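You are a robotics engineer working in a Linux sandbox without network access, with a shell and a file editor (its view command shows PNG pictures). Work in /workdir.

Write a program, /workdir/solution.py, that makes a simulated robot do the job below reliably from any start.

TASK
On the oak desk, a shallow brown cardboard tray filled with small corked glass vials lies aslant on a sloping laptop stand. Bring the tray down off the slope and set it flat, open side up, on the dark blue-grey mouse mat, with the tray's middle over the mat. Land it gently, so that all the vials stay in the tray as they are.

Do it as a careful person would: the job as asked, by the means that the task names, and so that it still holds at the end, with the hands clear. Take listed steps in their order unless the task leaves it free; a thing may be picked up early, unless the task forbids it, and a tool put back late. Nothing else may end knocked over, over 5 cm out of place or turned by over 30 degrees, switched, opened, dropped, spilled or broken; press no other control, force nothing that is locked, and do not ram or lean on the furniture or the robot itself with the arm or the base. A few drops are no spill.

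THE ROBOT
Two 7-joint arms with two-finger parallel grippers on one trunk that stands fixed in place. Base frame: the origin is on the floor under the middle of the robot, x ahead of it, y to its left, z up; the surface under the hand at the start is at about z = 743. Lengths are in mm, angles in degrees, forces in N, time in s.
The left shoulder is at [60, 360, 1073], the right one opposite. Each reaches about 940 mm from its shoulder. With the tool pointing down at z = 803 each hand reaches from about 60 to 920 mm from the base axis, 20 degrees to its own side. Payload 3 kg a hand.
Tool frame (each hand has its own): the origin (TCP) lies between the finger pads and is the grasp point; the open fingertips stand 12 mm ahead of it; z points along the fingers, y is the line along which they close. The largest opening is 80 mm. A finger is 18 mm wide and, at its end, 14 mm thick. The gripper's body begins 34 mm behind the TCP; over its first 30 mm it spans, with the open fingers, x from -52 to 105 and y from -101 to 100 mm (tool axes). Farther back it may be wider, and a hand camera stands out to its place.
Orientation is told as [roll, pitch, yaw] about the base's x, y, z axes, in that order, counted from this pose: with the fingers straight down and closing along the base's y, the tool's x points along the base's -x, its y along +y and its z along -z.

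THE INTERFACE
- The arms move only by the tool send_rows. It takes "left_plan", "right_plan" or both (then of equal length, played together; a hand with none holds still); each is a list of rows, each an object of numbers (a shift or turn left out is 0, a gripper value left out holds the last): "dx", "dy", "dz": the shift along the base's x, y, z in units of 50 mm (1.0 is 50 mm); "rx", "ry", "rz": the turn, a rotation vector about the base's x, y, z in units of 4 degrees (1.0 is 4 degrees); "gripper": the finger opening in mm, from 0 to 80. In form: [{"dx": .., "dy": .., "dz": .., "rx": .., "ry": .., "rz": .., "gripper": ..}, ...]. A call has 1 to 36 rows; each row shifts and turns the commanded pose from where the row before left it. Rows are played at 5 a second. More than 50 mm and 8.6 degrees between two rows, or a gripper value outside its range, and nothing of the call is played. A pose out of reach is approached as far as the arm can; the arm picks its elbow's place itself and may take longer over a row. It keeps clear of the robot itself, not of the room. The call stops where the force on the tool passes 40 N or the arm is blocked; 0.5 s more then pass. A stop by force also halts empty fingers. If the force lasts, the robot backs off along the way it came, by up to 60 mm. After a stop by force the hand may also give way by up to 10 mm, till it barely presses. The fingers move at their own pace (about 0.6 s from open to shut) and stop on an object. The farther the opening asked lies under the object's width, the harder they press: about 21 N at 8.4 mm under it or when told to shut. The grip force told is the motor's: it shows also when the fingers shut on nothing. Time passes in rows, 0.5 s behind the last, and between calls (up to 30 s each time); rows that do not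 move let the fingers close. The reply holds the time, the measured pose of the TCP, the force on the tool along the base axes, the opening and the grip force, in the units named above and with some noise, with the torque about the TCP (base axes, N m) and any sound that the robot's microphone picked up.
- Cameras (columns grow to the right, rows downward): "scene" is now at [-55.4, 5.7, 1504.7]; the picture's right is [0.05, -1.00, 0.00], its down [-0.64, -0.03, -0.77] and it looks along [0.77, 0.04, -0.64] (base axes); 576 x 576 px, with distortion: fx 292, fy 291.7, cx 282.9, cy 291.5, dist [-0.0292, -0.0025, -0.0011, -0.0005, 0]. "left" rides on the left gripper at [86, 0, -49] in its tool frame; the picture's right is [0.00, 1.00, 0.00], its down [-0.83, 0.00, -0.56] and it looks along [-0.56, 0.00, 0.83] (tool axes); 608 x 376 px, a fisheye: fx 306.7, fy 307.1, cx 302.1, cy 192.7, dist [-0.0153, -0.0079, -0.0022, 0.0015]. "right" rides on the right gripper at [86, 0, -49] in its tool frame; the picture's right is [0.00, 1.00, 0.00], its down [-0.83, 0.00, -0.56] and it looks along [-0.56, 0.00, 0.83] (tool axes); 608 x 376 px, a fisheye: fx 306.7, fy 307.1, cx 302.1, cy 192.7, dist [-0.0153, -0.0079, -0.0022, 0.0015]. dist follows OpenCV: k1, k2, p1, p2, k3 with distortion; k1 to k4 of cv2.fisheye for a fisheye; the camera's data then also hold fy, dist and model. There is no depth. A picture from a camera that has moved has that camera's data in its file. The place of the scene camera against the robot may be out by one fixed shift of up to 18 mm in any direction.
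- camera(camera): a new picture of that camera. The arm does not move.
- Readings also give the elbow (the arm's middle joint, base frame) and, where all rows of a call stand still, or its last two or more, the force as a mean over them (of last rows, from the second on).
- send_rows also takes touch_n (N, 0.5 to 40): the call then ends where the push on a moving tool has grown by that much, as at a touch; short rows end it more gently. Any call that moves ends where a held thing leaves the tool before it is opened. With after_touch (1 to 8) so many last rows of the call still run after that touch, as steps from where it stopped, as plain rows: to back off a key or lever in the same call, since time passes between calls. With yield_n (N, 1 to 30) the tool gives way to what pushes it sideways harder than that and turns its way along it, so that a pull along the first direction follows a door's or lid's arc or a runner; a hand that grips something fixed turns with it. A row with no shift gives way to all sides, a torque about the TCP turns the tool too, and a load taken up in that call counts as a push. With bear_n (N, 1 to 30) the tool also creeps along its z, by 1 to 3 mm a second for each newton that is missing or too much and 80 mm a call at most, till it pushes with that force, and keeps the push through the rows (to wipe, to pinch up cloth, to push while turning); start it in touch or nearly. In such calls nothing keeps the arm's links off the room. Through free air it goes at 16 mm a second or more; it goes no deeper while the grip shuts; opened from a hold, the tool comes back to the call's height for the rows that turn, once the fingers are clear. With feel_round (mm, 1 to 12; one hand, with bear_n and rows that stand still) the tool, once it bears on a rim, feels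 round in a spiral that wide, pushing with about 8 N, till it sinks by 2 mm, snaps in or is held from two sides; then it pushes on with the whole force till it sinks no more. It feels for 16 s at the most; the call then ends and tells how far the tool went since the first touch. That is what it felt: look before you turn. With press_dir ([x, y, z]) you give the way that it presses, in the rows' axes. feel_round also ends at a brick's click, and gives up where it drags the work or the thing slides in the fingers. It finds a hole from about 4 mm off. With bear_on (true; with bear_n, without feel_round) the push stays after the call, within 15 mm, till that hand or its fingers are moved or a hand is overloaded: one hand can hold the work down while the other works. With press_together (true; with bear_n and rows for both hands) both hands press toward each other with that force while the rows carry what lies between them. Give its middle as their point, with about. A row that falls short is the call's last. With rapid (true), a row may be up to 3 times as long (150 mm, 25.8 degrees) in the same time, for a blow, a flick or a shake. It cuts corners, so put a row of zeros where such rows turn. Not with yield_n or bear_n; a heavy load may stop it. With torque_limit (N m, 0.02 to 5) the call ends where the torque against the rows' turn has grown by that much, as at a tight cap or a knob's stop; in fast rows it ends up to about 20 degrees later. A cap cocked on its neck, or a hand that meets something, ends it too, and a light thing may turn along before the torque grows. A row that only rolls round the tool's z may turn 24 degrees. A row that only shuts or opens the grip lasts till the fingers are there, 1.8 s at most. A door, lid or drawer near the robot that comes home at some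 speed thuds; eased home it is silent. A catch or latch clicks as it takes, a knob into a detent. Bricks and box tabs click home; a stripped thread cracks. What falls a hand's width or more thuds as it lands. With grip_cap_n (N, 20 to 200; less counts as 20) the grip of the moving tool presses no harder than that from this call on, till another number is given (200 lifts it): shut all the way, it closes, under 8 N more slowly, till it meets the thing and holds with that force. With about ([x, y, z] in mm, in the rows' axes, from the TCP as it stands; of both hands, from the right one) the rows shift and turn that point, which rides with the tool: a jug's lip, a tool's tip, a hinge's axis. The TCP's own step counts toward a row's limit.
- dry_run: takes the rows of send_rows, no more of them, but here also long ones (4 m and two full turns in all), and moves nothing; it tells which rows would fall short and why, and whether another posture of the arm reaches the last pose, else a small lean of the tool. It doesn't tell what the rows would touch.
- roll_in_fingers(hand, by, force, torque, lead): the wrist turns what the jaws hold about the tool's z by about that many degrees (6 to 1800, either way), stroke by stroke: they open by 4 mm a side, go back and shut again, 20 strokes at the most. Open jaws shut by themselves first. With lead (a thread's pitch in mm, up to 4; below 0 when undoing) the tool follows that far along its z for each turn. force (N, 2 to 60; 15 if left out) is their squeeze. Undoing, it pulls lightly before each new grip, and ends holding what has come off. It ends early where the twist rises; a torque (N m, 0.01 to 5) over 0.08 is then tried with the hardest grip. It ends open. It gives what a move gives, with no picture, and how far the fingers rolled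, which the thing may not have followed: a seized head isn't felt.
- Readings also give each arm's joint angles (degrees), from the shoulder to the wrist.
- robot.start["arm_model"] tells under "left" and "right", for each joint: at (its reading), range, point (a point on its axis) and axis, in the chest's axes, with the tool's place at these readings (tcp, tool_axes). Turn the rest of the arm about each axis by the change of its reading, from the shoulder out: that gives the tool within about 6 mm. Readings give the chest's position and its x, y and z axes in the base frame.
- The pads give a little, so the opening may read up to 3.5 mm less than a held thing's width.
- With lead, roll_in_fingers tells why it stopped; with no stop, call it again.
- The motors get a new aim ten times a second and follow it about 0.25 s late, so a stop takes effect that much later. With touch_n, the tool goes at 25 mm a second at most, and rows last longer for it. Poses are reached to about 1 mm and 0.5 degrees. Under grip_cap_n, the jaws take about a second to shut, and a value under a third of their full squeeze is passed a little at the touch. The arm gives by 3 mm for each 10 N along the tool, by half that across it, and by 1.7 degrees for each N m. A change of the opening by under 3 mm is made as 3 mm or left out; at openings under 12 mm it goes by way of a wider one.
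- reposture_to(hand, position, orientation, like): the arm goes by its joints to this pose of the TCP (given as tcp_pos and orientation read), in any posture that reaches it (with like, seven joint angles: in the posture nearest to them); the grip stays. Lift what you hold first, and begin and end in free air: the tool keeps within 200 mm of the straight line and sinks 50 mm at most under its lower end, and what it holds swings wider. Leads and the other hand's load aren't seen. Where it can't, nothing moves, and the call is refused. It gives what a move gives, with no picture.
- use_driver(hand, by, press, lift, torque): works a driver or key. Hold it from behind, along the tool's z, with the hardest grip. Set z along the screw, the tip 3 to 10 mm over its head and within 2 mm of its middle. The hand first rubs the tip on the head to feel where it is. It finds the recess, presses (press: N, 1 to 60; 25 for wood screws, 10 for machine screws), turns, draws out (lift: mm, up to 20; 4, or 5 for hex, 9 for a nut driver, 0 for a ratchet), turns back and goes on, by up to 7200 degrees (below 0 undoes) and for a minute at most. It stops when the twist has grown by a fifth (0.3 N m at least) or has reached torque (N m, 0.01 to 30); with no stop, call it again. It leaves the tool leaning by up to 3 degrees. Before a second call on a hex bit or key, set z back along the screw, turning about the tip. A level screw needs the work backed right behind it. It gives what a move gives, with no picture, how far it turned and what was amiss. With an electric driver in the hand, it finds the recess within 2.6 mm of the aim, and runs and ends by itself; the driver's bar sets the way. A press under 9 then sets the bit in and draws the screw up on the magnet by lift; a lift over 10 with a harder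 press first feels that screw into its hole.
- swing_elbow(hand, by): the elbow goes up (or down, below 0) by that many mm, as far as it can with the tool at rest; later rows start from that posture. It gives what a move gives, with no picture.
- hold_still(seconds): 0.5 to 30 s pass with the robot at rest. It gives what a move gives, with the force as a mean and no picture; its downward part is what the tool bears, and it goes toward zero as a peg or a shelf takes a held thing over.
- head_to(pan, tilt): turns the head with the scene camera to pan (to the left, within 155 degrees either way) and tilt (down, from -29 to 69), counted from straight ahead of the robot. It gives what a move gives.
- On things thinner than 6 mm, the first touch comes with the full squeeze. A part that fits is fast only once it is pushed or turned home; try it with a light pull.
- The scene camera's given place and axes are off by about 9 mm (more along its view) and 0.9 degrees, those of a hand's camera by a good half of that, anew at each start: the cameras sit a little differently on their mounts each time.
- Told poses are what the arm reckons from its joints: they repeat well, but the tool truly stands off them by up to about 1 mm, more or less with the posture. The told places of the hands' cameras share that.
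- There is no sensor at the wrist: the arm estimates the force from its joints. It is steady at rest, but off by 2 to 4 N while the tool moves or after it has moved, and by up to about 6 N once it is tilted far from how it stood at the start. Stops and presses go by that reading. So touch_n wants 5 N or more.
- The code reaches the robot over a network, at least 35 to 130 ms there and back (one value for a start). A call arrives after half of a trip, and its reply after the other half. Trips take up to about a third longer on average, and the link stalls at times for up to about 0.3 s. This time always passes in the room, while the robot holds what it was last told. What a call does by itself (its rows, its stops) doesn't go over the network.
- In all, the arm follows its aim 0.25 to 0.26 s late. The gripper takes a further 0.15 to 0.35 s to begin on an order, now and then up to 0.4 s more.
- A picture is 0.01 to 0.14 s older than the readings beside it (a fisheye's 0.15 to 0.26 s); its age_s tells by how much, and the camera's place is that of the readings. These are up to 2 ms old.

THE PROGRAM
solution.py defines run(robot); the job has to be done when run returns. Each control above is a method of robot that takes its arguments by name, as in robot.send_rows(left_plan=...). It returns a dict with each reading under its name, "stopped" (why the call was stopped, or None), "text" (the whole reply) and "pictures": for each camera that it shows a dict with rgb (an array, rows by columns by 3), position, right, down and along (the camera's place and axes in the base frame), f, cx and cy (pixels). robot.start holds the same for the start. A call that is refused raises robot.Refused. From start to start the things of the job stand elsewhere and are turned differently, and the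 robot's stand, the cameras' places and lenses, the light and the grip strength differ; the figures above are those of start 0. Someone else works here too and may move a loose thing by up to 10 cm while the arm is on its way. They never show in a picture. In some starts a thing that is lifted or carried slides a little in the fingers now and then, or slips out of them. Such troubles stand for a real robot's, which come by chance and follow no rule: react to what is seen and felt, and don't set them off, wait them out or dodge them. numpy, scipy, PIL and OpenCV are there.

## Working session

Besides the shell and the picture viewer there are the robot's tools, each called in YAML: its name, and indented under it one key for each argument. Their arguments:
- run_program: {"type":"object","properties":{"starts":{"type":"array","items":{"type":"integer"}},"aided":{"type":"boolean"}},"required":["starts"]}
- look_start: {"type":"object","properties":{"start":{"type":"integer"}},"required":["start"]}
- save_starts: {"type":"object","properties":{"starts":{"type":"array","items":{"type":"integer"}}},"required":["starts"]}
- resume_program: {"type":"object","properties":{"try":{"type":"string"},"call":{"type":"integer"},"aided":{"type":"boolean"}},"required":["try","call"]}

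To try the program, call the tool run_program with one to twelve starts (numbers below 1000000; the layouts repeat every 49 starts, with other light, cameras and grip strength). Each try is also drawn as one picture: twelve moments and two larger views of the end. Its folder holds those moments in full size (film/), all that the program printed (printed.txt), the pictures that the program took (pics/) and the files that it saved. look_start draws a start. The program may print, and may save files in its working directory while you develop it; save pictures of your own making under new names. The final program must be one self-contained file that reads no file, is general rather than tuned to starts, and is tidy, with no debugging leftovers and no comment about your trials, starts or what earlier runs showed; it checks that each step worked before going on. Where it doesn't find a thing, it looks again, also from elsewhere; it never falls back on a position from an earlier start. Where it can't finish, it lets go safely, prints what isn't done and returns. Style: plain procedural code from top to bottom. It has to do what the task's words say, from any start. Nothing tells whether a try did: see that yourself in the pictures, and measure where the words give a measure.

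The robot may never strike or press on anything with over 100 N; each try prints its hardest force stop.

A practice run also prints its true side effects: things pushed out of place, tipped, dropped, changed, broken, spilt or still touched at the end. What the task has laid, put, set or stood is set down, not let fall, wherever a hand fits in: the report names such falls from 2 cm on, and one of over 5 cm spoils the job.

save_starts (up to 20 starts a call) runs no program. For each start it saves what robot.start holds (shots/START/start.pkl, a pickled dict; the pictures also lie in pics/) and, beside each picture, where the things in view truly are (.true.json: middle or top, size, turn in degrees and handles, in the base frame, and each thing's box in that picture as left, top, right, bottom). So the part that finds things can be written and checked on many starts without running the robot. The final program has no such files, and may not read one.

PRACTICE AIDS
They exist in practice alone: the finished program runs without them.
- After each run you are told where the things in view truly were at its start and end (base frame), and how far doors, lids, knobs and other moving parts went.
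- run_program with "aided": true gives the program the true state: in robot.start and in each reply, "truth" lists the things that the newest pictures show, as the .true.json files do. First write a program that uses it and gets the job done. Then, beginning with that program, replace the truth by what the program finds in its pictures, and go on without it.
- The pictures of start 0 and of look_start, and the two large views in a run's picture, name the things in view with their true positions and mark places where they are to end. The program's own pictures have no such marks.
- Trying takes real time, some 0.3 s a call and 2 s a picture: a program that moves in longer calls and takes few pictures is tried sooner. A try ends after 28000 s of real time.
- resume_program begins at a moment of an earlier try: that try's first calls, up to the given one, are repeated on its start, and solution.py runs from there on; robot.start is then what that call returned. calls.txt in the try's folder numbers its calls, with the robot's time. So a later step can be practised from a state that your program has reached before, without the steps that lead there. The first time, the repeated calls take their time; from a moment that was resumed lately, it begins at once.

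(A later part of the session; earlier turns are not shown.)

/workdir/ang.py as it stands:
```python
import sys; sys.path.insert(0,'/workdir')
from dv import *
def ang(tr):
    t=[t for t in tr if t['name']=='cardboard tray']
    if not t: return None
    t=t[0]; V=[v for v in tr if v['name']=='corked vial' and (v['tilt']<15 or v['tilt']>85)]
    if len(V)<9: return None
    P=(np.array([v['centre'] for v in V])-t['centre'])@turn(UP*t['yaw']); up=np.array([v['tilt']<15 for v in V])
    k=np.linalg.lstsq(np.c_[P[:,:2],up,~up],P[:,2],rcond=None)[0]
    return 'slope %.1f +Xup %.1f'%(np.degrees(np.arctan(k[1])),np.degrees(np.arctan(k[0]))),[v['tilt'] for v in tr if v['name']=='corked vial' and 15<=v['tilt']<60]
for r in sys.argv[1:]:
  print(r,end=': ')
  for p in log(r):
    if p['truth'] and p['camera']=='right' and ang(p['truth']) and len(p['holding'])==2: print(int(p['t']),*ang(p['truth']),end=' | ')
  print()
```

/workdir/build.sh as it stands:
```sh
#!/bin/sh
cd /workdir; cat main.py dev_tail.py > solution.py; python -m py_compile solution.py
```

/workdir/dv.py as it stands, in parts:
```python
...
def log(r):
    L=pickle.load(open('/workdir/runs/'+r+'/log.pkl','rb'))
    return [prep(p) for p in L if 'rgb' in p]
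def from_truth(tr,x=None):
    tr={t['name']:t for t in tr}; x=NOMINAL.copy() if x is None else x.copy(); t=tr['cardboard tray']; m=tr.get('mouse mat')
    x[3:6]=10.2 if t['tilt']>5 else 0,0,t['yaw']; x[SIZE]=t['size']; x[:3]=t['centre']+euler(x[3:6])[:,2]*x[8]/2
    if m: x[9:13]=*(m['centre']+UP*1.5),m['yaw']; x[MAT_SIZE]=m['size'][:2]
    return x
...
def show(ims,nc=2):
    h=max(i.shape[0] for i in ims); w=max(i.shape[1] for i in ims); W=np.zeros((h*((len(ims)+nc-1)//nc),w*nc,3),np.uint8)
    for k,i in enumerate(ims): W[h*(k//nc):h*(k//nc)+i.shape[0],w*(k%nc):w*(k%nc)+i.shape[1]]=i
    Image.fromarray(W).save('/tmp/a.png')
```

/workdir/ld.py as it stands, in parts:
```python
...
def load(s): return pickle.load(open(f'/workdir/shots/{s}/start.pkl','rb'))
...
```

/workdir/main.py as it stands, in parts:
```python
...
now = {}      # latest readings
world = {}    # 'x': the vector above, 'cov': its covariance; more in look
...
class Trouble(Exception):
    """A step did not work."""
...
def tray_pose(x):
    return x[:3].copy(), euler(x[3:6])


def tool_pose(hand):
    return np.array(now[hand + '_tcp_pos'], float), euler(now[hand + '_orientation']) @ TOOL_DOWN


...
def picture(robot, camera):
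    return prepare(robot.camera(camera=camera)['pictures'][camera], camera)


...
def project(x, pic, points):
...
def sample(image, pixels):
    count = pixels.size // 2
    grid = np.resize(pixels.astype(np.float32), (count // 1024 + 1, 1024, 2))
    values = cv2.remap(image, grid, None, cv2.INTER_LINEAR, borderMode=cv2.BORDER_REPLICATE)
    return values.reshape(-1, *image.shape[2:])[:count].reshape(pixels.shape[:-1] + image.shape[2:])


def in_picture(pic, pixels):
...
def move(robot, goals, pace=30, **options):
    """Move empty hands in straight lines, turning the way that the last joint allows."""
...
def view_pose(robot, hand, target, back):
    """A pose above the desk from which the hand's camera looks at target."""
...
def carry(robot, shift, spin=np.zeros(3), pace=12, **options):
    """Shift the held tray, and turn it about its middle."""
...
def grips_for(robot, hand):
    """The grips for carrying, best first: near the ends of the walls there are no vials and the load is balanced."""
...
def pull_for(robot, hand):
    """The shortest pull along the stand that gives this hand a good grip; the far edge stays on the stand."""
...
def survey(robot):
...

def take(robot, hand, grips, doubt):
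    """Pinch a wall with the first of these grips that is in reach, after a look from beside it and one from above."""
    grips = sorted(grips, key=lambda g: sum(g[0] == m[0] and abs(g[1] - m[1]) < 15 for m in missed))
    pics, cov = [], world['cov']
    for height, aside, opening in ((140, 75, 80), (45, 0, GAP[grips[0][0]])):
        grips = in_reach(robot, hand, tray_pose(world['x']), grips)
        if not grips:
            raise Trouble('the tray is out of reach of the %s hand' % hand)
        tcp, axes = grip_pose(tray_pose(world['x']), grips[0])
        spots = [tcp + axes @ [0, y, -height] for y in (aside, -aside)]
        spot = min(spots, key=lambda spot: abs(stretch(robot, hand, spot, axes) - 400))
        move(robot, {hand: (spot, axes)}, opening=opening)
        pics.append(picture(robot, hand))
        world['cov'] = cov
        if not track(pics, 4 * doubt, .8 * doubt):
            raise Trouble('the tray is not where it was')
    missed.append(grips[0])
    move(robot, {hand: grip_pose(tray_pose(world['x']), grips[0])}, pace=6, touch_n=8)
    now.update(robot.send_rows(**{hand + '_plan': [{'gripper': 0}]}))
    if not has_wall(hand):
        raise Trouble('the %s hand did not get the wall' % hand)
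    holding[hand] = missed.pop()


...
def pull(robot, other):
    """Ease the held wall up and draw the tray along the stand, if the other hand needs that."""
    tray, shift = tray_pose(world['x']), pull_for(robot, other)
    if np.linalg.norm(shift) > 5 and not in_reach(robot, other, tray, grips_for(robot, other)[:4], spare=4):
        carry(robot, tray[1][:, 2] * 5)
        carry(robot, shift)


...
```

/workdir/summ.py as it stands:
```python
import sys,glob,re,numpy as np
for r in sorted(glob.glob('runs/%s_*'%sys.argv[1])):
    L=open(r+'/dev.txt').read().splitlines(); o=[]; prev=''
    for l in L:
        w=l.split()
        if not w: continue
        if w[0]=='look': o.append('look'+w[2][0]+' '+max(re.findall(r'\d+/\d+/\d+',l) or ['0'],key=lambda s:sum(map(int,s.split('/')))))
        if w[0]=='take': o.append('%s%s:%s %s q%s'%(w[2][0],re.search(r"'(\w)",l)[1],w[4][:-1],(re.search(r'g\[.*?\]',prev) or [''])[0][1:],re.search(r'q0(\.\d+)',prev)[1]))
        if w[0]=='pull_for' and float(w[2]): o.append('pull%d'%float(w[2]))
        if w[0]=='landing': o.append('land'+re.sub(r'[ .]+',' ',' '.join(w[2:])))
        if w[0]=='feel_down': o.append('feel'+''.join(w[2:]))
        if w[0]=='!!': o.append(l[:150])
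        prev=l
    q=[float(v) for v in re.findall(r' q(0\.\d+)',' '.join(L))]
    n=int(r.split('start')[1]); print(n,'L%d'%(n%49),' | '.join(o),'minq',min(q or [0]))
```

run_program:
  starts: [205,203,254,252]
  aided: true

```text
start 205: the program ran to its end; ended at 105 s after 55 calls; force stops 0; side effects: none; picture: runs/018_start205/film.png
truly, at the start (base frame, mm): cardboard tray middle [692.0, 295.0, 851.0], turned -129.0 degrees; mouse mat middle [432.0, 28.0, 741.0], turned 129.0 degrees; desk lamp shade middle [753.0, -289.0, 1054.0], turned to -0.0 degrees (shut -10.0, open 45.0); wide monitor power button middle [811.0, -183.0, 856.0], slid to -0.0 (shut 0.0, open 3.0); corked vial middle [575.0, 326.0, 826.0], turned -133.0 degrees; corked vial middle [544.0, 289.0, 826.0], turned -133.0 degrees; corked vial middle [606.0, 363.0, 826.0], turned -133.0 degrees; desk lamp lower arm middle [709.0, -377.0, 925.0], turned to -0.0 degrees (shut -30.0, open 20.0); corked vial middle [635.0, 401.0, 826.0], turned -133.0 degrees; desk lamp upper arm middle [708.0, -379.0, 1110.0], turned to -0.0 degrees (shut -30.0, open 40.0); corked vial middle [668.0, 158.0, 871.0], turned -120.0 degrees; desk lamp switch middle [684.0, -318.0, 778.0], turned to -0.0 degrees (shut 0.0, open 50.0); corked vial middle [630.0, 252.0, 856.0], turned -128.0 degrees; corked vial middle [660.0, 290.0, 856.0], turned -128.0 degrees; corked vial middle [663.0, 440.0, 826.0], turned -133.0 degrees; corked vial middle [600.0, 214.0, 856.0], turned -128.0 degrees
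truly, at the end (base frame, mm): cardboard tray middle [464.0, 6.0, 764.0], turned -134.0 degrees; desk lamp upper arm middle [708.0, -379.0, 1110.0], turned to -0.0 degrees (shut -30.0, open 40.0)
truly, parts that move: desk lamp shade turns from -10 (shut) to 45 (open) degrees: -0 at the start, -0 to -0 on the way, -0 at the end; wide monitor power button slides from 0 (shut) to 3 (open) mm: -0 at the start, -0 to -0 on the way, -0 at the end; desk lamp lower arm turns from -30 (shut) to 20 (open) degrees: -0 at the start, -0 to -0 on the way, -0 at the end; desk lamp upper arm turns from -30 (shut) to 40 (open) degrees: -0 at the start, -0 to -0 on the way, -0 at the end; desk lamp switch turns from 0 (shut) to 50 (open) degrees: -0 at the start, -0 to -0 on the way, -0 at the end
The tray lies flat on the mouse mat.

start 203: the program ran to its end; ended at 107 s after 54 calls; force stops 0; side effects: vial was pushed out of place; picture: runs/018_start203/film.png
truly, at the start (base frame, mm): cardboard tray middle [942.0, -251.0, 856.0], turned -174.0 degrees; mouse mat middle [520.0, -303.0, 747.0], turned -11.0 degrees; desk lamp shade middle [568.0, -705.0, 1059.0], turned to -0.0 degrees (shut -10.0, open 45.0); desk lamp upper arm middle [473.0, -735.0, 1115.0], turned to -0.0 degrees (shut -30.0, open 40.0); desk lamp lower arm middle [475.0, -735.0, 930.0], turned to -0.0 degrees (shut -30.0, open 20.0); wide monitor power button middle [685.0, -672.0, 861.0], slid to -0.0 (shut 0.0, open 3.0); desk lamp switch middle [499.0, -676.0, 783.0], turned to -0.0 degrees (shut 0.0, open 50.0); corked vial middle [805.0, -305.0, 858.0], turned -141.0 degrees; corked vial middle [854.0, -354.0, 867.0], turned -179.0 degrees; corked vial middle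 [842.0, -290.0, 869.0], turned -174.0 degrees; corked vial middle [818.0, -242.0, 860.0], turned -174.0 degrees; desk lamp middle [505.0, -732.0, 770.0], turned -174.0 degrees; corked vial middle [832.0, -186.0, 851.0], turned -176.0 degrees; corked vial middle [866.0, -286.0, 855.0], turned -162.0 degrees; corked vial middle [904.0, -349.0, 867.0], turned -179.0 degrees; corked vial middle [866.0, -237.0, 860.0], turned -174.0 degrees
truly, at the end (base frame, mm): cardboard tray middle [518.0, -304.0, 768.0], turned -164.0 degrees; desk lamp upper arm middle [473.0, -735.0, 1115.0], turned to -0.0 degrees (shut -30.0, open 40.0); desk lamp shade middle [568.0, -705.0, 1059.0], turned to -0.0 degrees (shut -10.0, open 45.0)
truly, parts that move: desk lamp shade turns from -10 (shut) to 45 (open) degrees: -0 at the start, -0 to -0 on the way, -0 at the end; desk lamp upper arm turns from -30 (shut) to 40 (open) degrees: -0 at the start, -0 to -0 on the way, -0 at the end; desk lamp lower arm turns from -30 (shut) to 20 (open) degrees: -0 at the start, -0 to -0 on the way, -0 at the end; wide monitor power button slides from 0 (shut) to 3 (open) mm: -0 at the start, -0 to -0 on the way, -0 at the end; desk lamp switch turns from 0 (shut) to 50 (open) degrees: -0 at the start, -0 to -0 on the way, -0 at the end
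The tray lies flat on the mouse mat.

start 254: the program ran to its end; ended at 103 s after 53 calls; force stops 0; side effects: none; picture: runs/018_start254/film.png
truly, at the start (base frame, mm): cardboard tray middle [692.0, 295.0, 851.0], turned -129.0 degrees; mouse mat middle [432.0, 28.0, 741.0], turned 129.0 degrees; corked vial middle [606.0, 363.0, 826.0], turned -133.0 degrees; corked vial middle [575.0, 326.0, 826.0], turned -133.0 degrees; corked vial middle [635.0, 401.0, 826.0], turned -133.0 degrees; corked vial middle [660.0, 290.0, 856.0], turned -128.0 degrees; corked vial middle [544.0, 289.0, 826.0], turned -133.0 degrees; corked vial middle [690.0, 327.0, 856.0], turned -128.0 degrees; corked vial middle [630.0, 252.0, 856.0], turned -128.0 degrees; corked vial middle [700.0, 387.0, 850.0], turned -141.0 degrees; corked vial middle [663.0, 440.0, 826.0], turned -133.0 degrees; corked vial middle [600.0, 214.0, 856.0], turned -128.0 degrees; corked vial middle [707.0, 278.0, 864.0], turned -130.0 degrees; corked vial middle [680.0, 236.0, 864.0], turned -129.0 degrees; corked vial middle [725.0, 341.0, 845.0], turned -155.0 degrees; corked vial middle [650.0, 198.0, 864.0], turned -128.0 degrees
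truly, at the end (base frame, mm): cardboard tray middle [465.0, 2.0, 764.0], turned -134.0 degrees; desk lamp upper arm middle [708.0, -379.0, 1110.0], turned to -0.0 degrees (shut -30.0, open 40.0)
truly, parts that move: desk lamp upper arm turns from -30 (shut) to 40 (open) degrees: -0 at the start, -0 to -0 on the way, -0 at the end
The tray lies flat on the mouse mat.

start 252: the program ran to its end; ended at 112 s after 57 calls; force stops 0; side effects: vial was pushed out of place; picture: runs/018_start252/film.png
truly, at the start (base frame, mm): cardboard tray middle [942.0, -251.0, 856.0], turned -174.0 degrees; mouse mat middle [520.0, -303.0, 747.0], turned -11.0 degrees; desk lamp shade middle [568.0, -705.0, 1059.0], turned to -0.0 degrees (shut -10.0, open 45.0); desk lamp upper arm middle [473.0, -735.0, 1115.0], turned to -0.0 degrees (shut -30.0, open 40.0); desk lamp lower arm middle [475.0, -735.0, 930.0], turned to -0.0 degrees (shut -30.0, open 20.0); corked vial middle [832.0, -186.0, 851.0], turned -176.0 degrees; wide monitor power button middle [685.0, -672.0, 861.0], slid to -0.0 (shut 0.0, open 3.0); desk lamp switch middle [499.0, -676.0, 783.0], turned to -0.0 degrees (shut 0.0, open 50.0); corked vial middle [818.0, -242.0, 860.0], turned -174.0 degrees; corked vial middle [880.0, -181.0, 851.0], turned -176.0 degrees; corked vial middle [805.0, -305.0, 858.0], turned -141.0 degrees; corked vial middle [866.0, -237.0, 860.0], turned -174.0 degrees; corked vial middle [842.0, -290.0, 869.0], turned -174.0 degrees; corked vial middle [854.0, -354.0, 867.0], turned -179.0 degrees
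truly, at the end (base frame, mm): cardboard tray middle [519.0, -304.0, 768.0], turned -164.0 degrees; desk lamp upper arm middle [473.0, -735.0, 1115.0], turned to -0.0 degrees (shut -30.0, open 40.0); desk lamp shade middle [568.0, -705.0, 1059.0], turned to -0.0 degrees (shut -10.0, open 45.0)
truly, parts that move: desk lamp shade turns from -10 (shut) to 45 (open) degrees: -0 at the start, -0 to -0 on the way, -0 at the end; desk lamp upper arm turns from -30 (shut) to 40 (open) degrees: -0 at the start, -0 to -0 on the way, -0 at the end; desk lamp lower arm turns from -30 (shut) to 20 (open) degrees: -0 at the start, -0 to -0 on the way, -0 at the end; wide monitor power button slides from 0 (shut) to 3 (open) mm: -0 at the start, -0 to -0 on the way, -0 at the end; desk lamp switch turns from 0 (shut) to 50 (open) degrees: -0 at the start, -0 to -0 on the way, -0 at the end
The tray lies flat on the mouse mat.
```

```bash
cd /workdir && python summ.py 018 | cut -c1-240; python ang.py 018_start205 018_start203 018_start254 018_start252; for s in 205 203 254 252; do grep -B2 feel_down runs/018_start$s/dev.txt | grep -o 'tilt.*\|feel_down t[0-9]*\|track_mat t[0-9]*' | tr '\n' ' '; echo; done
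```

```text
203 L7 lookT 63/73/73 | rs:131 [-0.   0.2] q.73 | pull260 | ll:-97 [ 0.6 -0.9] q.76 | land[0 0 ] spin 10 | feel[(1.1,9,163),(0.9,8,101)] minq 0.69
205 L9 lookT 74/75/68 | rs:133 [-1.4  1.7] q.68 | ll:-126 [-1.2  1.3] q.69 | land[ 0 40 ] spin -5 | feel[(0.5,7,152),(0.8,10,161)] minq 0.58
252 L7 lookT 74/63/67 | rs:132 [-0.5  1.8] q.74 | pull259 | ll:-96 [-1.2 -3.2] q.67 | land[0 0 ] spin 10 | feel[(1.2,8,164),(-2.5,10,100)] minq 0.67
254 L9 lookT 79/75/69 | rs:133 [-1.5  1.9] q.77 | ll:-126 [-1.4  1.5] q.72 | land[ 0 40 ] spin -5 | feel[(3.1,12,153),(2.4,5,162)] minq 0.65
018_start205: 53 slope 10.3 +Xup -0.2 [35] | 64 slope 10.4 +Xup 0.2 [35] | 
018_start203: 61 slope 10.3 +Xup 0.7 [] | 69 slope 10.4 +Xup 0.6 [] | 
018_start254: 52 slope 10.1 +Xup 0.1 [35] | 64 slope 10.1 +Xup 0.2 [35] | 
018_start252: 62 slope 10.2 +Xup 1.1 [] | 70 slope 10.3 +Xup 1.2 [] | 
tilt [10.7  0.7] track_mat t65 feel_down t93 
tilt [10.9 -0.5] track_mat t70 feel_down t94 
tilt [ 9.9 -0.9] track_mat t64 feel_down t90 
tilt [ 9.4 -1.5] track_mat t70 feel_down t99 
```

```bash
cd /workdir && cat > /tmp/s.py <<'E'
import sys; sys.path.insert(0,'/workdir')
from dv import *
def top(x,p,k=3.0):
    c,T=tray_pose(x); A,B=np.meshgrid(np.arange(-175,-25,1/k),np.arange(110,-50,-1/k))
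    P=c+np.dstack([A,B,0*A-x[8]+16])@T.T; px=project(x,p,P)
    im=sample(np.ascontiguousarray(p['rgb']),px)*in_picture(p,px)[...,None]; im=im.astype(float); im=(im-np.percentile(im,1))/(np.percentile(im,99.5)-np.percentile(im,1)); return (255*im.clip(0,1)).astype(np.uint8)
L=log('016_start203'); sc=[p for p in L if p['camera']=='left' and p['opening']>70 and p['t']>38]
ims=[top(from_truth(p['truth'],p['x']),p) for p in (sc[0],sc[2])]+[top(from_truth(L[2]['truth'],L[3]['x']),L[2])]+[top(from_truth(p['truth'],p['x']),p) for p in (sc[-3],sc[-1])]
p=[p for p in L if p['camera']=='right'][-1]; ims.append(top(from_truth(p['truth'],p['x']),p))
show(ims,3)
E
python /tmp/s.py
```

```text
(no output)
```

View /tmp/a.png

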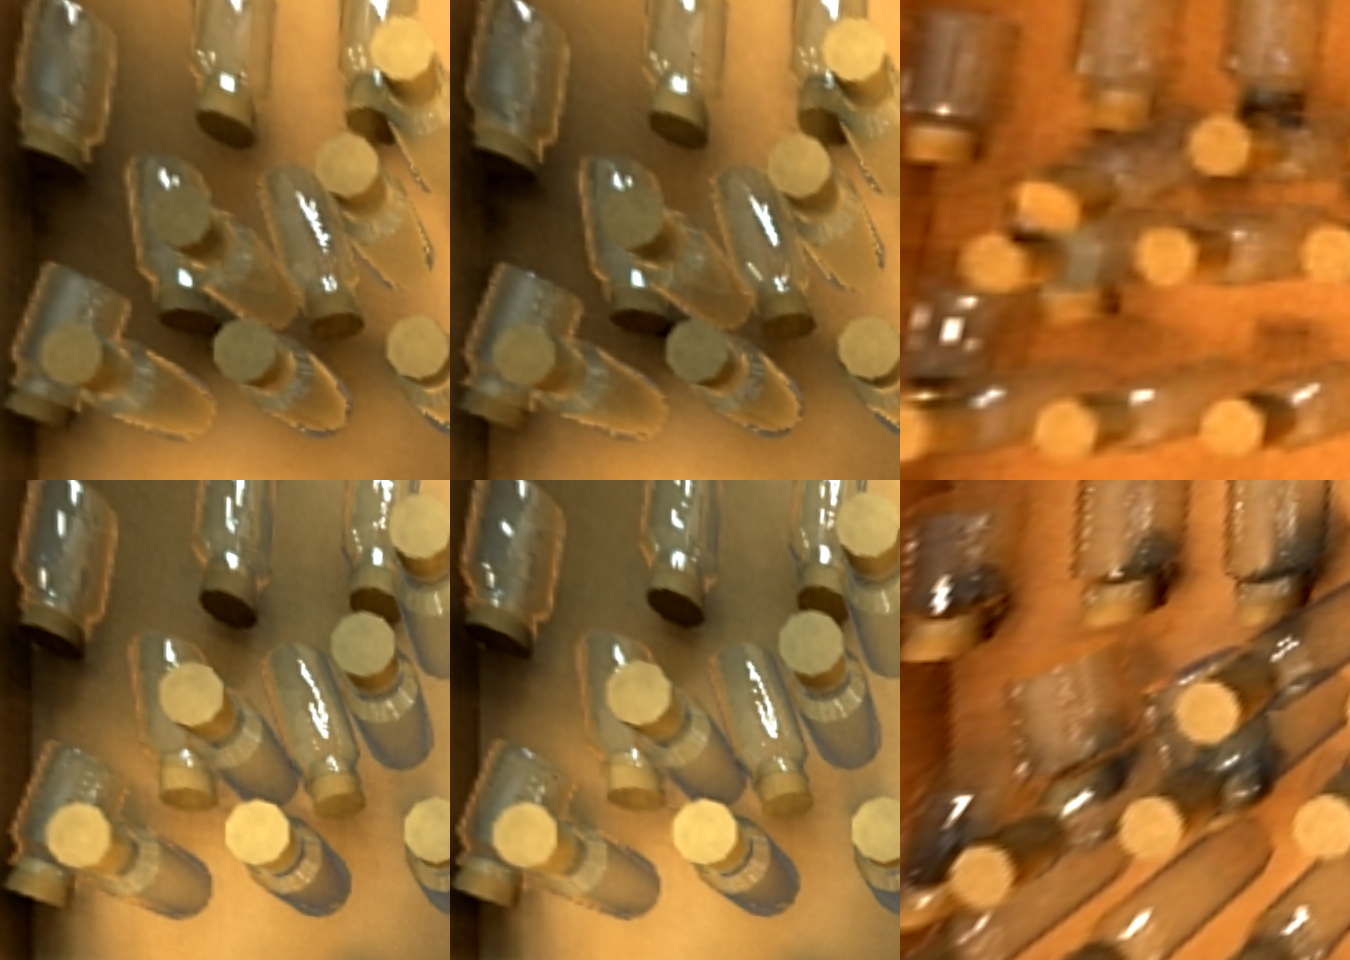

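```bash
cd /workdir && python - <<'E'
s=open('main.py').read()
def rep(a,b,n=1):
    global s
    assert s.count(a)==n,(a,s.count(a)); s=s.replace(a,b)
rep('''"""Ease the held wall up and draw the tray along the stand, if the other hand needs that."""''','''"""Draw the tray along the stand if the other hand needs that, rising slightly so as not to bear on the stand."""''')
rep("""        carry(robot, tray[1][:, 2] * 5)
        carry(robot, shift)
""","""        carry(robot, shift + tray[1][:, 2] * np.linalg.norm(shift) / 60, pace=5)
""")
rep("[{'gripper': 0}]}))","[{'gripper': 0}]}, grip_cap_n=60))")
open('main.py','w').write(s)
E
./build.sh
```

```text
(no output)
```

run_program:
  starts: [203,252]
  aided: true

```text
start 203: the program ran to its end; ended at 111 s after 55 calls; force stops 0; side effects: vial was pushed out of place; picture: runs/019_start203/film.png
truly, at the start (base frame, mm): cardboard tray middle [942.0, -251.0, 856.0], turned -174.0 degrees; mouse mat middle [520.0, -303.0, 747.0], turned -11.0 degrees; desk lamp shade middle [568.0, -705.0, 1059.0], turned to -0.0 degrees (shut -10.0, open 45.0); desk lamp upper arm middle [473.0, -735.0, 1115.0], turned to -0.0 degrees (shut -30.0, open 40.0); desk lamp lower arm middle [475.0, -735.0, 930.0], turned to -0.0 degrees (shut -30.0, open 20.0); wide monitor power button middle [685.0, -672.0, 861.0], slid to -0.0 (shut 0.0, open 3.0); desk lamp switch middle [499.0, -676.0, 783.0], turned to -0.0 degrees (shut 0.0, open 50.0); corked vial middle [805.0, -305.0, 858.0], turned -141.0 degrees; corked vial middle [854.0, -354.0, 867.0], turned -179.0 degrees; corked vial middle [842.0, -290.0, 869.0], turned -174.0 degrees; corked vial middle [818.0, -242.0, 860.0], turned -174.0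 degrees; desk lamp middle [505.0, -732.0, 770.0], turned -174.0 degrees; corked vial middle [832.0, -186.0, 851.0], turned -176.0 degrees; corked vial middle [866.0, -286.0, 855.0], turned -162.0 degrees; corked vial middle [904.0, -349.0, 867.0], turned -179.0 degrees; corked vial middle [866.0, -237.0, 860.0], turned -174.0 degrees
truly, at the end (base frame, mm): cardboard tray middle [516.0, -304.0, 768.0], turned -164.0 degrees; desk lamp upper arm middle [473.0, -735.0, 1115.0], turned to -0.0 degrees (shut -30.0, open 40.0); desk lamp shade middle [568.0, -705.0, 1059.0], turned to -0.0 degrees (shut -10.0, open 45.0)
truly, parts that move: desk lamp shade turns from -10 (shut) to 45 (open) degrees: -0 at the start, -0 to -0 on the way, -0 at the end; desk lamp upper arm turns from -30 (shut) to 40 (open) degrees: -0 at the start, -0 to -0 on the way, -0 at the end; desk lamp lower arm turns from -30 (shut) to 20 (open) degrees: -0 at the start, -0 to -0 on the way, -0 at the end; wide monitor power button slides from 0 (shut) to 3 (open) mm: -0 at the start, -0 to -0 on the way, -0 at the end; desk lamp switch turns from 0 (shut) to 50 (open) degrees: -0 at the start, -0 to -0 on the way, -0 at the end
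The tray lies flat on the mouse mat.

start 252: the program ran to its end; ended at 114 s after 55 calls; force stops 0; side effects: vial was pushed out of place; picture: runs/019_start252/film.png
truly, at the start (base frame, mm): cardboard tray middle [942.0, -251.0, 856.0], turned -174.0 degrees; mouse mat middle [520.0, -303.0, 747.0], turned -11.0 degrees; desk lamp shade middle [568.0, -705.0, 1059.0], turned to -0.0 degrees (shut -10.0, open 45.0); desk lamp upper arm middle [473.0, -735.0, 1115.0], turned to -0.0 degrees (shut -30.0, open 40.0); desk lamp lower arm middle [475.0, -735.0, 930.0], turned to -0.0 degrees (shut -30.0, open 20.0); corked vial middle [832.0, -186.0, 851.0], turned -176.0 degrees; wide monitor power button middle [685.0, -672.0, 861.0], slid to -0.0 (shut 0.0, open 3.0); desk lamp switch middle [499.0, -676.0, 783.0], turned to -0.0 degrees (shut 0.0, open 50.0); corked vial middle [818.0, -242.0, 860.0], turned -174.0 degrees; corked vial middle [880.0, -181.0, 851.0], turned -176.0 degrees; corked vial middle [805.0, -305.0, 858.0], turned -141.0 degrees; corked vial middle [866.0, -237.0, 860.0], turned -174.0 degrees; corked vial middle [842.0, -290.0, 869.0], turned -174.0 degrees; corked vial middle [854.0, -354.0, 867.0], turned -179.0 degrees
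truly, at the end (base frame, mm): cardboard tray middle [520.0, -303.0, 768.0], turned -164.0 degrees; desk lamp upper arm middle [473.0, -735.0, 1115.0], turned to -0.0 degrees (shut -30.0, open 40.0); desk lamp shade middle [568.0, -705.0, 1059.0], turned to -0.0 degrees (shut -10.0, open 45.0)
truly, parts that move: desk lamp shade turns from -10 (shut) to 45 (open) degrees: -0 at the start, -0 to -0 on the way, -0 at the end; desk lamp upper arm turns from -30 (shut) to 40 (open) degrees: -0 at the start, -0 to -0 on the way, -0 at the end; desk lamp lower arm turns from -30 (shut) to 20 (open) degrees: -0 at the start, -0 to -0 on the way, -0 at the end; wide monitor power button slides from 0 (shut) to 3 (open) mm: -0 at the start, -0 to -0 on the way, -0 at the end; desk lamp switch turns from 0 (shut) to 50 (open) degrees: -0 at the start, -0 to -0 on the way, -0 at the end
The tray lies flat on the mouse mat.
```

```bash
cd /workdir && python summ.py 019 | cut -c1-240; grep take runs/019_start203/dev.txt runs/018_start203/dev.txt;  sed 's/ s send_rows//' runs/019_start203/calls.txt | sed -n 12,18p | tr '\n' ';'; python ang.py 019_start203 019_start252
```

```text
203 L7 lookT 65/73/71 | rs:132 [0.2 1.6] q.78 | pull258 | ll:-96 [-0.2 -1.6] q.73 | land[0 0 ] spin 10 | feel[(1.6,7,164),(-0.1,9,101)] minq 0.72
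252 L7 lookT 74/64/72 | rs:132 [-0.5  0.4] q.74 | pull259 | ll:-97 [-0.5 -0.3] q.66 | land[0 0 ] spin 10 | feel[(0.9,9,164),(2.3,10,102)] minq 0.66
runs/019_start203/dev.txt:take t42 right ['side', 132, 1] o4.1/40 F[0.7 0.4 0.4]
runs/019_start203/dev.txt:take t63 left ['low', -96, 1] o3.8/40 F[-1.4  0.2  3. ]
runs/018_start203/dev.txt:take t43 right ['side', 131, 1] o4.1/40 F[-0.4  0.5  0.6]
runs/018_start203/dev.txt:take t62 left ['low', -97, 1] o3.8/40 F[-0.8 -0.1  3. ]
12 37.6;13 37.6 s camera;14 40.9;15 42.1;16 50.6;17 55.9;18 56.0 s camera;019_start203: 62 slope 10.4 +Xup 0.4 [] | 72 slope 10.2 +Xup 0.7 [] | 
019_start252: 63 slope 10.3 +Xup 1.0 [] | 72 slope 9.8 +Xup 1.8 [] | 
```

```bash
cd /workdir && cat > exp/watch_tail.py <<'E'

def _run(robot):
    now.update(robot.start); survey(robot)
    c, T = tray_pose(world['x'])
    move(robot, {'left': view_pose(robot, 'left', c, 120)}); picture(robot, 'left')
    take(robot, 'right', grips_for(robot, 'right'), 1); picture(robot, 'left')
    shift = pull_for(robot, 'left'); shift = shift + T[:, 2] * np.linalg.norm(shift) / 60
    for k in (.04, .08, .08, .1, .2, .5):
        carry(robot, shift * k, pace=3); picture(robot, 'left')
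E
cat main.py dev_tail.py exp/watch_tail.py > solution.py; cat > watch.py <<'E'
import sys; sys.path.insert(0,'/workdir')
from dv import *
def top(x,p,k=2.2):
    c,T=tray_pose(x); A,B=np.meshgrid(np.arange(-175,-25,1/k),np.arange(130,-30,-1/k))
    P=c+np.dstack([A,B,0*A-x[8]+16])@T.T; px=project(x,p,P)
    im=sample(np.ascontiguousarray(p['rgb']),px)*in_picture(p,px)[...,None]; im=im.astype(float); im=(im-np.percentile(im,1))/(np.percentile(im,99.5)-np.percentile(im,1)); return (255*im.clip(0,1)).astype(np.uint8)
L=[p for p in log(sys.argv[1])[3:] if p['camera']=='left']
for p in L: t=[t for t in p['truth'] if t['name']=='cardboard tray'][0]; print(p['t'],t['centre'],t['yaw'],t['foot_top_z'])
show([top(from_truth(p['truth'],p['x']),p) for p in L],4)
E
```

```text
(no output)
```

run_program:
  starts: [252]
  aided: true

```text
start 252: the program ran to its end; ended at 71 s after 30 calls; force stops 0; side effects: vial was pushed out of place; vial tray is still touched; vial tray doesn't lie flat; picture: runs/020_start252/film.png
truly, at the start (base frame, mm): cardboard tray middle [942.0, -251.0, 856.0], turned -174.0 degrees; mouse mat middle [520.0, -303.0, 747.0], turned -11.0 degrees; desk lamp shade middle [568.0, -705.0, 1059.0], turned to -0.0 degrees (shut -10.0, open 45.0); desk lamp upper arm middle [473.0, -735.0, 1115.0], turned to -0.0 degrees (shut -30.0, open 40.0); desk lamp lower arm middle [475.0, -735.0, 930.0], turned to -0.0 degrees (shut -30.0, open 20.0); corked vial middle [832.0, -186.0, 851.0], turned -176.0 degrees; wide monitor power button middle [685.0, -672.0, 861.0], slid to -0.0 (shut 0.0, open 3.0); desk lamp switch middle [499.0, -676.0, 783.0], turned to -0.0 degrees (shut 0.0, open 50.0); corked vial middle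 [818.0, -242.0, 860.0], turned -174.0 degrees; corked vial middle [880.0, -181.0, 851.0], turned -176.0 degrees; corked vial middle [805.0, -305.0, 858.0], turned -141.0 degrees; corked vial middle [866.0, -237.0, 860.0], turned -174.0 degrees; corked vial middle [842.0, -290.0, 869.0], turned -174.0 degrees; corked vial middle [854.0, -354.0, 867.0], turned -179.0 degrees
truly, at the end (base frame, mm): cardboard tray middle [682.0, -238.0, 852.0], turned -174.0 degrees; mouse mat middle [520.0, -303.0, 747.0], turned -11.0 degrees; corked vial middle [593.0, -340.0, 865.0], turned 180.0 degrees; corked vial middle [545.0, -290.0, 856.0], turned -142.0 degrees; corked vial middle [583.0, -276.0, 867.0], turned -174.0 degrees; corked vial middle [643.0, -335.0, 865.0], turned -180.0 degrees; corked vial middle [606.0, -273.0, 853.0], turned -163.0 degrees; corked vial middle [631.0, -271.0, 866.0], turned -175.0 degrees; corked vial middle [559.0, -228.0, 858.0], turned -174.0 degrees; corked vial middle [668.0, -300.0, 872.0], turned -157.0 degrees; corked vial middle [691.0, -330.0, 864.0], turned 178.0 degrees; corked vial middle [607.0, -223.0, 857.0], turned -174.0 degrees; corked vial middle [680.0, -266.0, 866.0], turned -174.0 degrees; corked vial middle [716.0, -295.0, 871.0], turned -159.0 degrees; corked vial middle [655.0, -219.0, 857.0], turned -174.0 degrees; corked vial middle [573.0, -173.0, 848.0], turned -176.0 degrees
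truly, parts that move: desk lamp shade turns from -10 (shut) to 45 (open) degrees: -0 at the start, -0 to -0 on the way, -0 at the end; desk lamp upper arm turns from -30 (shut) to 40 (open) degrees: -0 at the start, -0 to -0 on the way, -0 at the end; desk lamp lower arm turns from -30 (shut) to 20 (open) degrees: -0 at the start, -0 to -0 on the way, -0 at the end; wide monitor power button slides from 0 (shut) to 3 (open) mm: -0 at the start, -0 to -0 on the way, -0 at the end; desk lamp switch turns from 0 (shut) to 50 (open) degrees: -0 at the start, -0 to -0 on the way, -0 at the end
```

```bash
cd /workdir && ./build.sh; python watch.py 020_start252
```

```text
35.8 [942.0, -251.0, 856.0] -174.0 [798.0, 913.0]
47.6 [942.0, -250.0, 856.0] -174.0 [798.0, 913.0]
49.4 [933.0, -250.0, 856.0] -174.0 [798.0, 913.0]
52.0 [913.0, -250.0, 855.0] -174.0 [797.0, 913.0]
54.7 [892.0, -249.0, 855.0] -174.0 [797.0, 913.0]
58.3 [865.0, -247.0, 855.0] -174.0 [796.0, 913.0]
63.0 [813.0, -245.0, 853.0] -175.0 [792.0, 913.0]
70.8 [682.0, -238.0, 852.0] -174.0 [790.0, 913.0]
```

View /tmp/a.png

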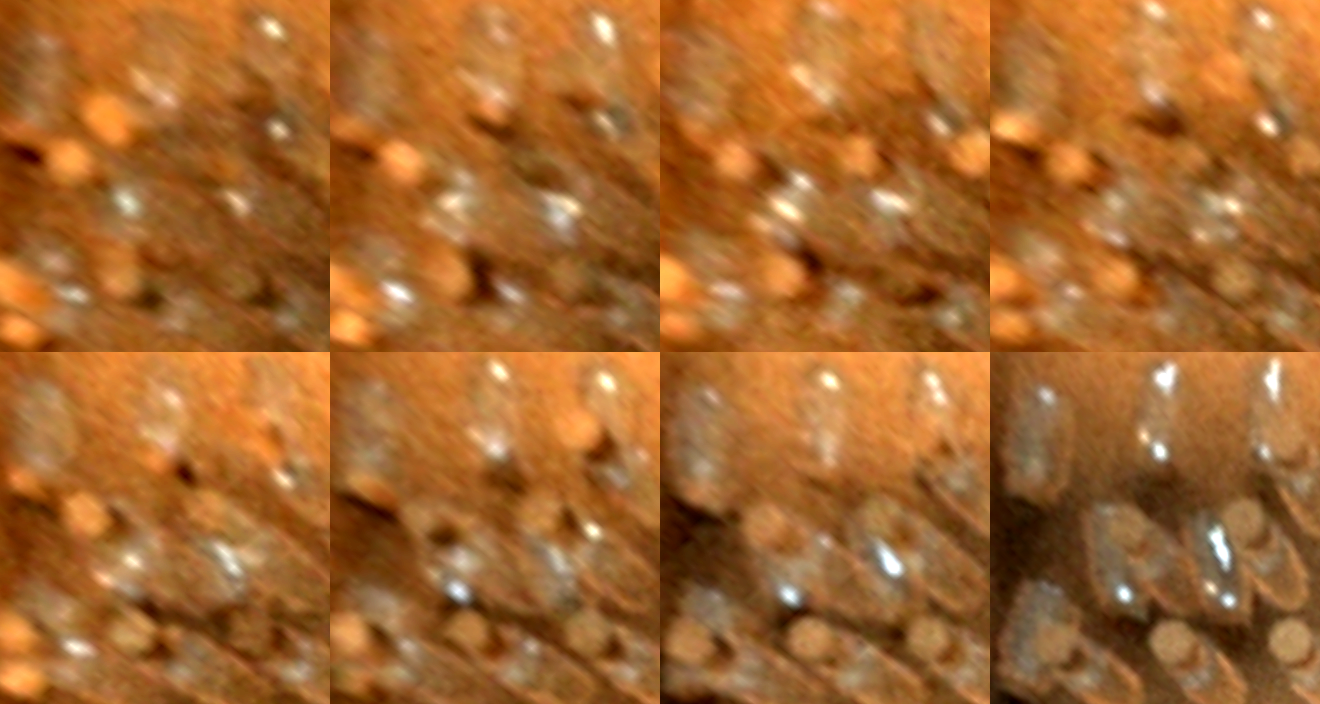

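```bash
cd /workdir && python - <<'E'
import pickle
for r in ('019_start203','019_start252'): print(pickle.load(open('runs/'+r+'/log.pkl','rb'))[-1]['start']['pictures']['scene']['f'])
f=[pickle.load(open('runs/'+r+'/log.pkl','rb'))[-1]['start']['pictures']['scene']['f'] for r in ('019_start203','019_start252')]
open('exp/touch_tail.py','w').write('''
def _run(robot):
    now.update(robot.start); survey(robot); f = robot.start['pictures']['scene']['f']
    send = robot.send_rows
    def fake(**kw):
        if 'grip_cap_n' not in kw: return send(**kw)
        if f == %r:
            print('slow nudge'); d = tool_pose('right')[1][:, 1] * .2 / 50
            send(right_plan=[dict(dx=d[0], dy=d[1], dz=d[2])] * 34)
        elif f == %r:
            print('two-stage close'); send(right_plan=[dict(gripper=8.5)]); send(right_plan=[dict(gripper=5)]); send(right_plan=[dict(gripper=0)], grip_cap_n=20)
        else: print('no touch')
        robot.hold_still(seconds=25); raise Trouble('end')
    robot.send_rows = fake
    try: take(robot, 'right', grips_for(robot, 'right'), 1)
    except Trouble: pass
'''%tuple(f))
E
cat main.py dev_tail.py exp/touch_tail.py > solution.py
```

```text
269.0
274.2
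```

run_program:
  starts: [203,252,301]
  aided: true

```text
start 203: the program ran to its end; ended at 74 s after 16 calls; force stops 0; side effects: vial tray is still touched; vial tray doesn't lie flat; picture: runs/021_start203/film.png
truly, at the start (base frame, mm): cardboard tray middle [942.0, -251.0, 856.0], turned -174.0 degrees; mouse mat middle [520.0, -303.0, 747.0], turned -11.0 degrees; desk lamp shade middle [568.0, -705.0, 1059.0], turned to -0.0 degrees (shut -10.0, open 45.0); desk lamp upper arm middle [473.0, -735.0, 1115.0], turned to -0.0 degrees (shut -30.0, open 40.0); desk lamp lower arm middle [475.0, -735.0, 930.0], turned to -0.0 degrees (shut -30.0, open 20.0); wide monitor power button middle [685.0, -672.0, 861.0], slid to -0.0 (shut 0.0, open 3.0); desk lamp switch middle [499.0, -676.0, 783.0], turned to -0.0 degrees (shut 0.0, open 50.0); corked vial middle [805.0, -305.0, 858.0], turned -141.0 degrees; corked vial middle [854.0, -354.0, 867.0], turned -179.0 degrees; corked vial middle [842.0, -290.0, 869.0], turned -174.0 degrees; corked vial middle [818.0, -242.0, 860.0], turned -174.0 degrees; desk lamp middle [505.0, -732.0, 770.0], turned -174.0 degrees; corked vial middle [832.0, -186.0, 851.0], turned -176.0 degrees; corked vial middle [866.0, -286.0, 855.0], turned -162.0 degrees; corked vial middle [904.0, -349.0, 867.0], turned -179.0 degrees; corked vial middle [866.0, -237.0, 860.0], turned -174.0 degrees
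truly, at the end (base frame, mm): cardboard tray middle [941.0, -250.0, 856.0], turned -174.0 degrees; mouse mat middle [520.0, -303.0, 747.0], turned -11.0 degrees; corked vial middle [852.0, -353.0, 867.0], turned -180.0 degrees; corked vial middle [804.0, -304.0, 857.0], turned -142.0 degrees; corked vial middle [841.0, -289.0, 869.0], turned -174.0 degrees; corked vial middle [903.0, -348.0, 867.0], turned -179.0 degrees; corked vial middle [864.0, -286.0, 855.0], turned -162.0 degrees; corked vial middle [890.0, -284.0, 869.0], turned -174.0 degrees; corked vial middle [817.0, -241.0, 860.0], turned -174.0 degrees; corked vial middle [927.0, -313.0, 875.0], turned -157.0 degrees; corked vial middle [950.0, -343.0, 867.0], turned 179.0 degrees; corked vial middle [865.0, -236.0, 860.0], turned -174.0 degrees; corked vial middle [938.0, -279.0, 869.0], turned -174.0 degrees; corked vial middle [914.0, -231.0, 860.0], turned -174.0 degrees; corked vial middle [974.0, -307.0, 875.0], turned -159.0 degrees; corked vial middle [831.0, -186.0, 850.0], turned -176.0 degrees
truly, parts that move: desk lamp shade turns from -10 (shut) to 45 (open) degrees: -0 at the start, -0 to -0 on the way, -0 at the end; desk lamp upper arm turns from -30 (shut) to 40 (open) degrees: -0 at the start, -0 to -0 on the way, -0 at the end; desk lamp lower arm turns from -30 (shut) to 20 (open) degrees: -0 at the start, -0 to -0 on the way, -0 at the end; wide monitor power button slides from 0 (shut) to 3 (open) mm: -0 at the start, -0 to -0 on the way, -0 at the end; desk lamp switch turns from 0 (shut) to 50 (open) degrees: -0 at the start, -0 to -0 on the way, -0 at the end
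slow nudge

start 252: the program ran to its end; ended at 71 s after 18 calls; force stops 0; side effects: vial tray is still touched; vial tray doesn't lie flat; picture: runs/021_start252/film.png
truly, at the start (base frame, mm): cardboard tray middle [942.0, -251.0, 856.0], turned -174.0 degrees; mouse mat middle [520.0, -303.0, 747.0], turned -11.0 degrees; desk lamp shade middle [568.0, -705.0, 1059.0], turned to -0.0 degrees (shut -10.0, open 45.0); desk lamp upper arm middle [473.0, -735.0, 1115.0], turned to -0.0 degrees (shut -30.0, open 40.0); desk lamp lower arm middle [475.0, -735.0, 930.0], turned to -0.0 degrees (shut -30.0, open 20.0); corked vial middle [832.0, -186.0, 851.0], turned -176.0 degrees; wide monitor power button middle [685.0, -672.0, 861.0], slid to -0.0 (shut 0.0, open 3.0); desk lamp switch middle [499.0, -676.0, 783.0], turned to -0.0 degrees (shut 0.0, open 50.0); corked vial middle [818.0, -242.0, 860.0], turned -174.0 degrees; corked vial middle [880.0, -181.0, 851.0], turned -176.0 degrees; corked vial middle [805.0, -305.0, 858.0], turned -141.0 degrees; corked vial middle [866.0, -237.0, 860.0], turned -174.0 degrees; corked vial middle [842.0, -290.0, 869.0], turned -174.0 degrees; corked vial middle [854.0, -354.0, 867.0], turned -179.0 degrees
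truly, at the end (base frame, mm): cardboard tray middle [941.0, -251.0, 856.0], turned -174.0 degrees; mouse mat middle [520.0, -303.0, 747.0], turned -11.0 degrees; corked vial middle [854.0, -354.0, 867.0], turned -179.0 degrees; corked vial middle [805.0, -304.0, 857.0], turned -141.0 degrees; corked vial middle [842.0, -290.0, 869.0], turned -174.0 degrees; corked vial middle [904.0, -348.0, 867.0], turned -179.0 degrees; corked vial middle [865.0, -286.0, 855.0], turned -162.0 degrees; corked vial middle [891.0, -284.0, 869.0], turned -174.0 degrees; corked vial middle [818.0, -242.0, 860.0], turned -174.0 degrees; corked vial middle [928.0, -313.0, 875.0], turned -157.0 degrees; corked vial middle [952.0, -343.0, 867.0], turned 179.0 degrees; corked vial middle [866.0, -237.0, 860.0], turned -174.0 degrees; corked vial middle [939.0, -279.0, 869.0], turned -174.0 degrees; corked vial middle [915.0, -232.0, 860.0], turned -174.0 degrees; corked vial middle [975.0, -307.0, 875.0], turned -159.0 degrees; corked vial middle [832.0, -186.0, 851.0], turned -176.0 degrees
truly, parts that move: desk lamp shade turns from -10 (shut) to 45 (open) degrees: -0 at the start, -0 to -0 on the way, -0 at the end; desk lamp upper arm turns from -30 (shut) to 40 (open) degrees: -0 at the start, -0 to -0 on the way, -0 at the end; desk lamp lower arm turns from -30 (shut) to 20 (open) degrees: -0 at the start, -0 to -0 on the way, -0 at the end; wide monitor power button slides from 0 (shut) to 3 (open) mm: -0 at the start, -0 to -0 on the way, -0 at the end; desk lamp switch turns from 0 (shut) to 50 (open) degrees: -0 at the start, -0 to -0 on the way, -0 at the end
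two-stage close

start 301: the program ran to its end; ended at 67 s after 15 calls; force stops 0; side effects: vial tray doesn't lie flat; picture: runs/021_start301/film.png
truly, at the start (base frame, mm): cardboard tray middle [942.0, -251.0, 856.0], turned -174.0 degrees; mouse mat middle [520.0, -303.0, 747.0], turned -11.0 degrees; desk lamp shade middle [568.0, -705.0, 1059.0], turned to -0.0 degrees (shut -10.0, open 45.0); desk lamp lower arm middle [475.0, -735.0, 930.0], turned to -0.0 degrees (shut -30.0, open 20.0); desk lamp upper arm middle [473.0, -735.0, 1115.0], turned to -0.0 degrees (shut -30.0, open 40.0); desk lamp switch middle [499.0, -676.0, 783.0], turned to -0.0 degrees (shut 0.0, open 50.0); wide monitor power button middle [685.0, -672.0, 861.0], slid to -0.0 (shut 0.0, open 3.0); desk lamp middle [505.0, -732.0, 770.0], turned -174.0 degrees; inkjet printer power button middle [278.0, -771.0, 810.0], slid to -0.0 (shut 0.0, open 3.0); inkjet printer print button middle [283.0, -821.0, 810.0], slid to -0.0 (shut 0.0, open 3.0); corked vial middle [805.0, -305.0, 858.0], turned -141.0 degrees
truly, at the end (base frame, mm): cardboard tray middle [942.0, -251.0, 856.0], turned -174.0 degrees; mouse mat middle [520.0, -303.0, 747.0], turned -11.0 degrees; corked vial middle [854.0, -354.0, 867.0], turned -179.0 degrees; corked vial middle [805.0, -305.0, 858.0], turned -141.0 degrees; corked vial middle [842.0, -290.0, 869.0], turned -174.0 degrees; corked vial middle [904.0, -349.0, 867.0], turned -179.0 degrees; corked vial middle [866.0, -286.0, 855.0], turned -162.0 degrees; corked vial middle [891.0, -285.0, 869.0], turned -174.0 degrees; corked vial middle [818.0, -242.0, 860.0], turned -174.0 degrees; corked vial middle [928.0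, -313.0, 875.0], turned -157.0 degrees; corked vial middle [952.0, -343.0, 867.0], turned 179.0 degrees; corked vial middle [866.0, -237.0, 860.0], turned -174.0 degrees; corked vial middle [939.0, -280.0, 869.0], turned -174.0 degrees; corked vial middle [975.0, -308.0, 875.0], turned -159.0 degrees; corked vial middle [915.0, -232.0, 860.0], turned -174.0 degrees; corked vial middle [832.0, -186.0, 851.0], turned -176.0 degrees
truly, parts that move: desk lamp shade turns from -10 (shut) to 45 (open) degrees: -0 at the start, -0 to -0 on the way, -0 at the end; desk lamp lower arm turns from -30 (shut) to 20 (open) degrees: -0 at the start, -0 to -0 on the way, -0 at the end; desk lamp upper arm turns from -30 (shut) to 40 (open) degrees: -0 at the start, -0 to -0 on the way, -0 at the end; desk lamp switch turns from 0 (shut) to 50 (open) degrees: -0 at the start, -0 to -0 on the way, -0 at the end; wide monitor power button slides from 0 (shut) to 3 (open) mm: -0 at the start, -0 to -0 on the way, -0 at the end; inkjet printer power button slides from 0 (shut) to 3 (open) mm: -0 at the start, -0 to -0 on the way, -0 at the end; inkjet printer print button slides from 0 (shut) to 3 (open) mm: -0 at the start, -0 to -0 on the way, -0 at the end
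no touch
```

```bash
cd /workdir && python - <<'E'
s=open('main.py').read()
def rep(a,b,n=1):
    global s
    assert s.count(a)==n,(a,s.count(a)); s=s.replace(a,b)
rep("""    now.update(robot.send_rows(**{hand + '_plan': [{'gripper': 0}]}, grip_cap_n=60))
""","""    pinch(robot, hand)
""")
rep("def take(robot",'''def pinch(robot, hand):
    """Close the fingers bit by bit and softly, so as not to jolt the vials; only then squeeze."""
    openings = [*np.arange(5, now[hand + '_opening'] - 3.4, 3.5)[::-1], 0]
    robot.send_rows(**{hand + '_plan': [{'gripper': float(opening)} for opening in openings]}, grip_cap_n=20)
    now.update(robot.send_rows(**{hand + '_plan': [{'gripper': 0}]}, grip_cap_n=50))


def take(robot''')
open('main.py','w').write(s)
E
./build.sh
```

```text
(no output)
```

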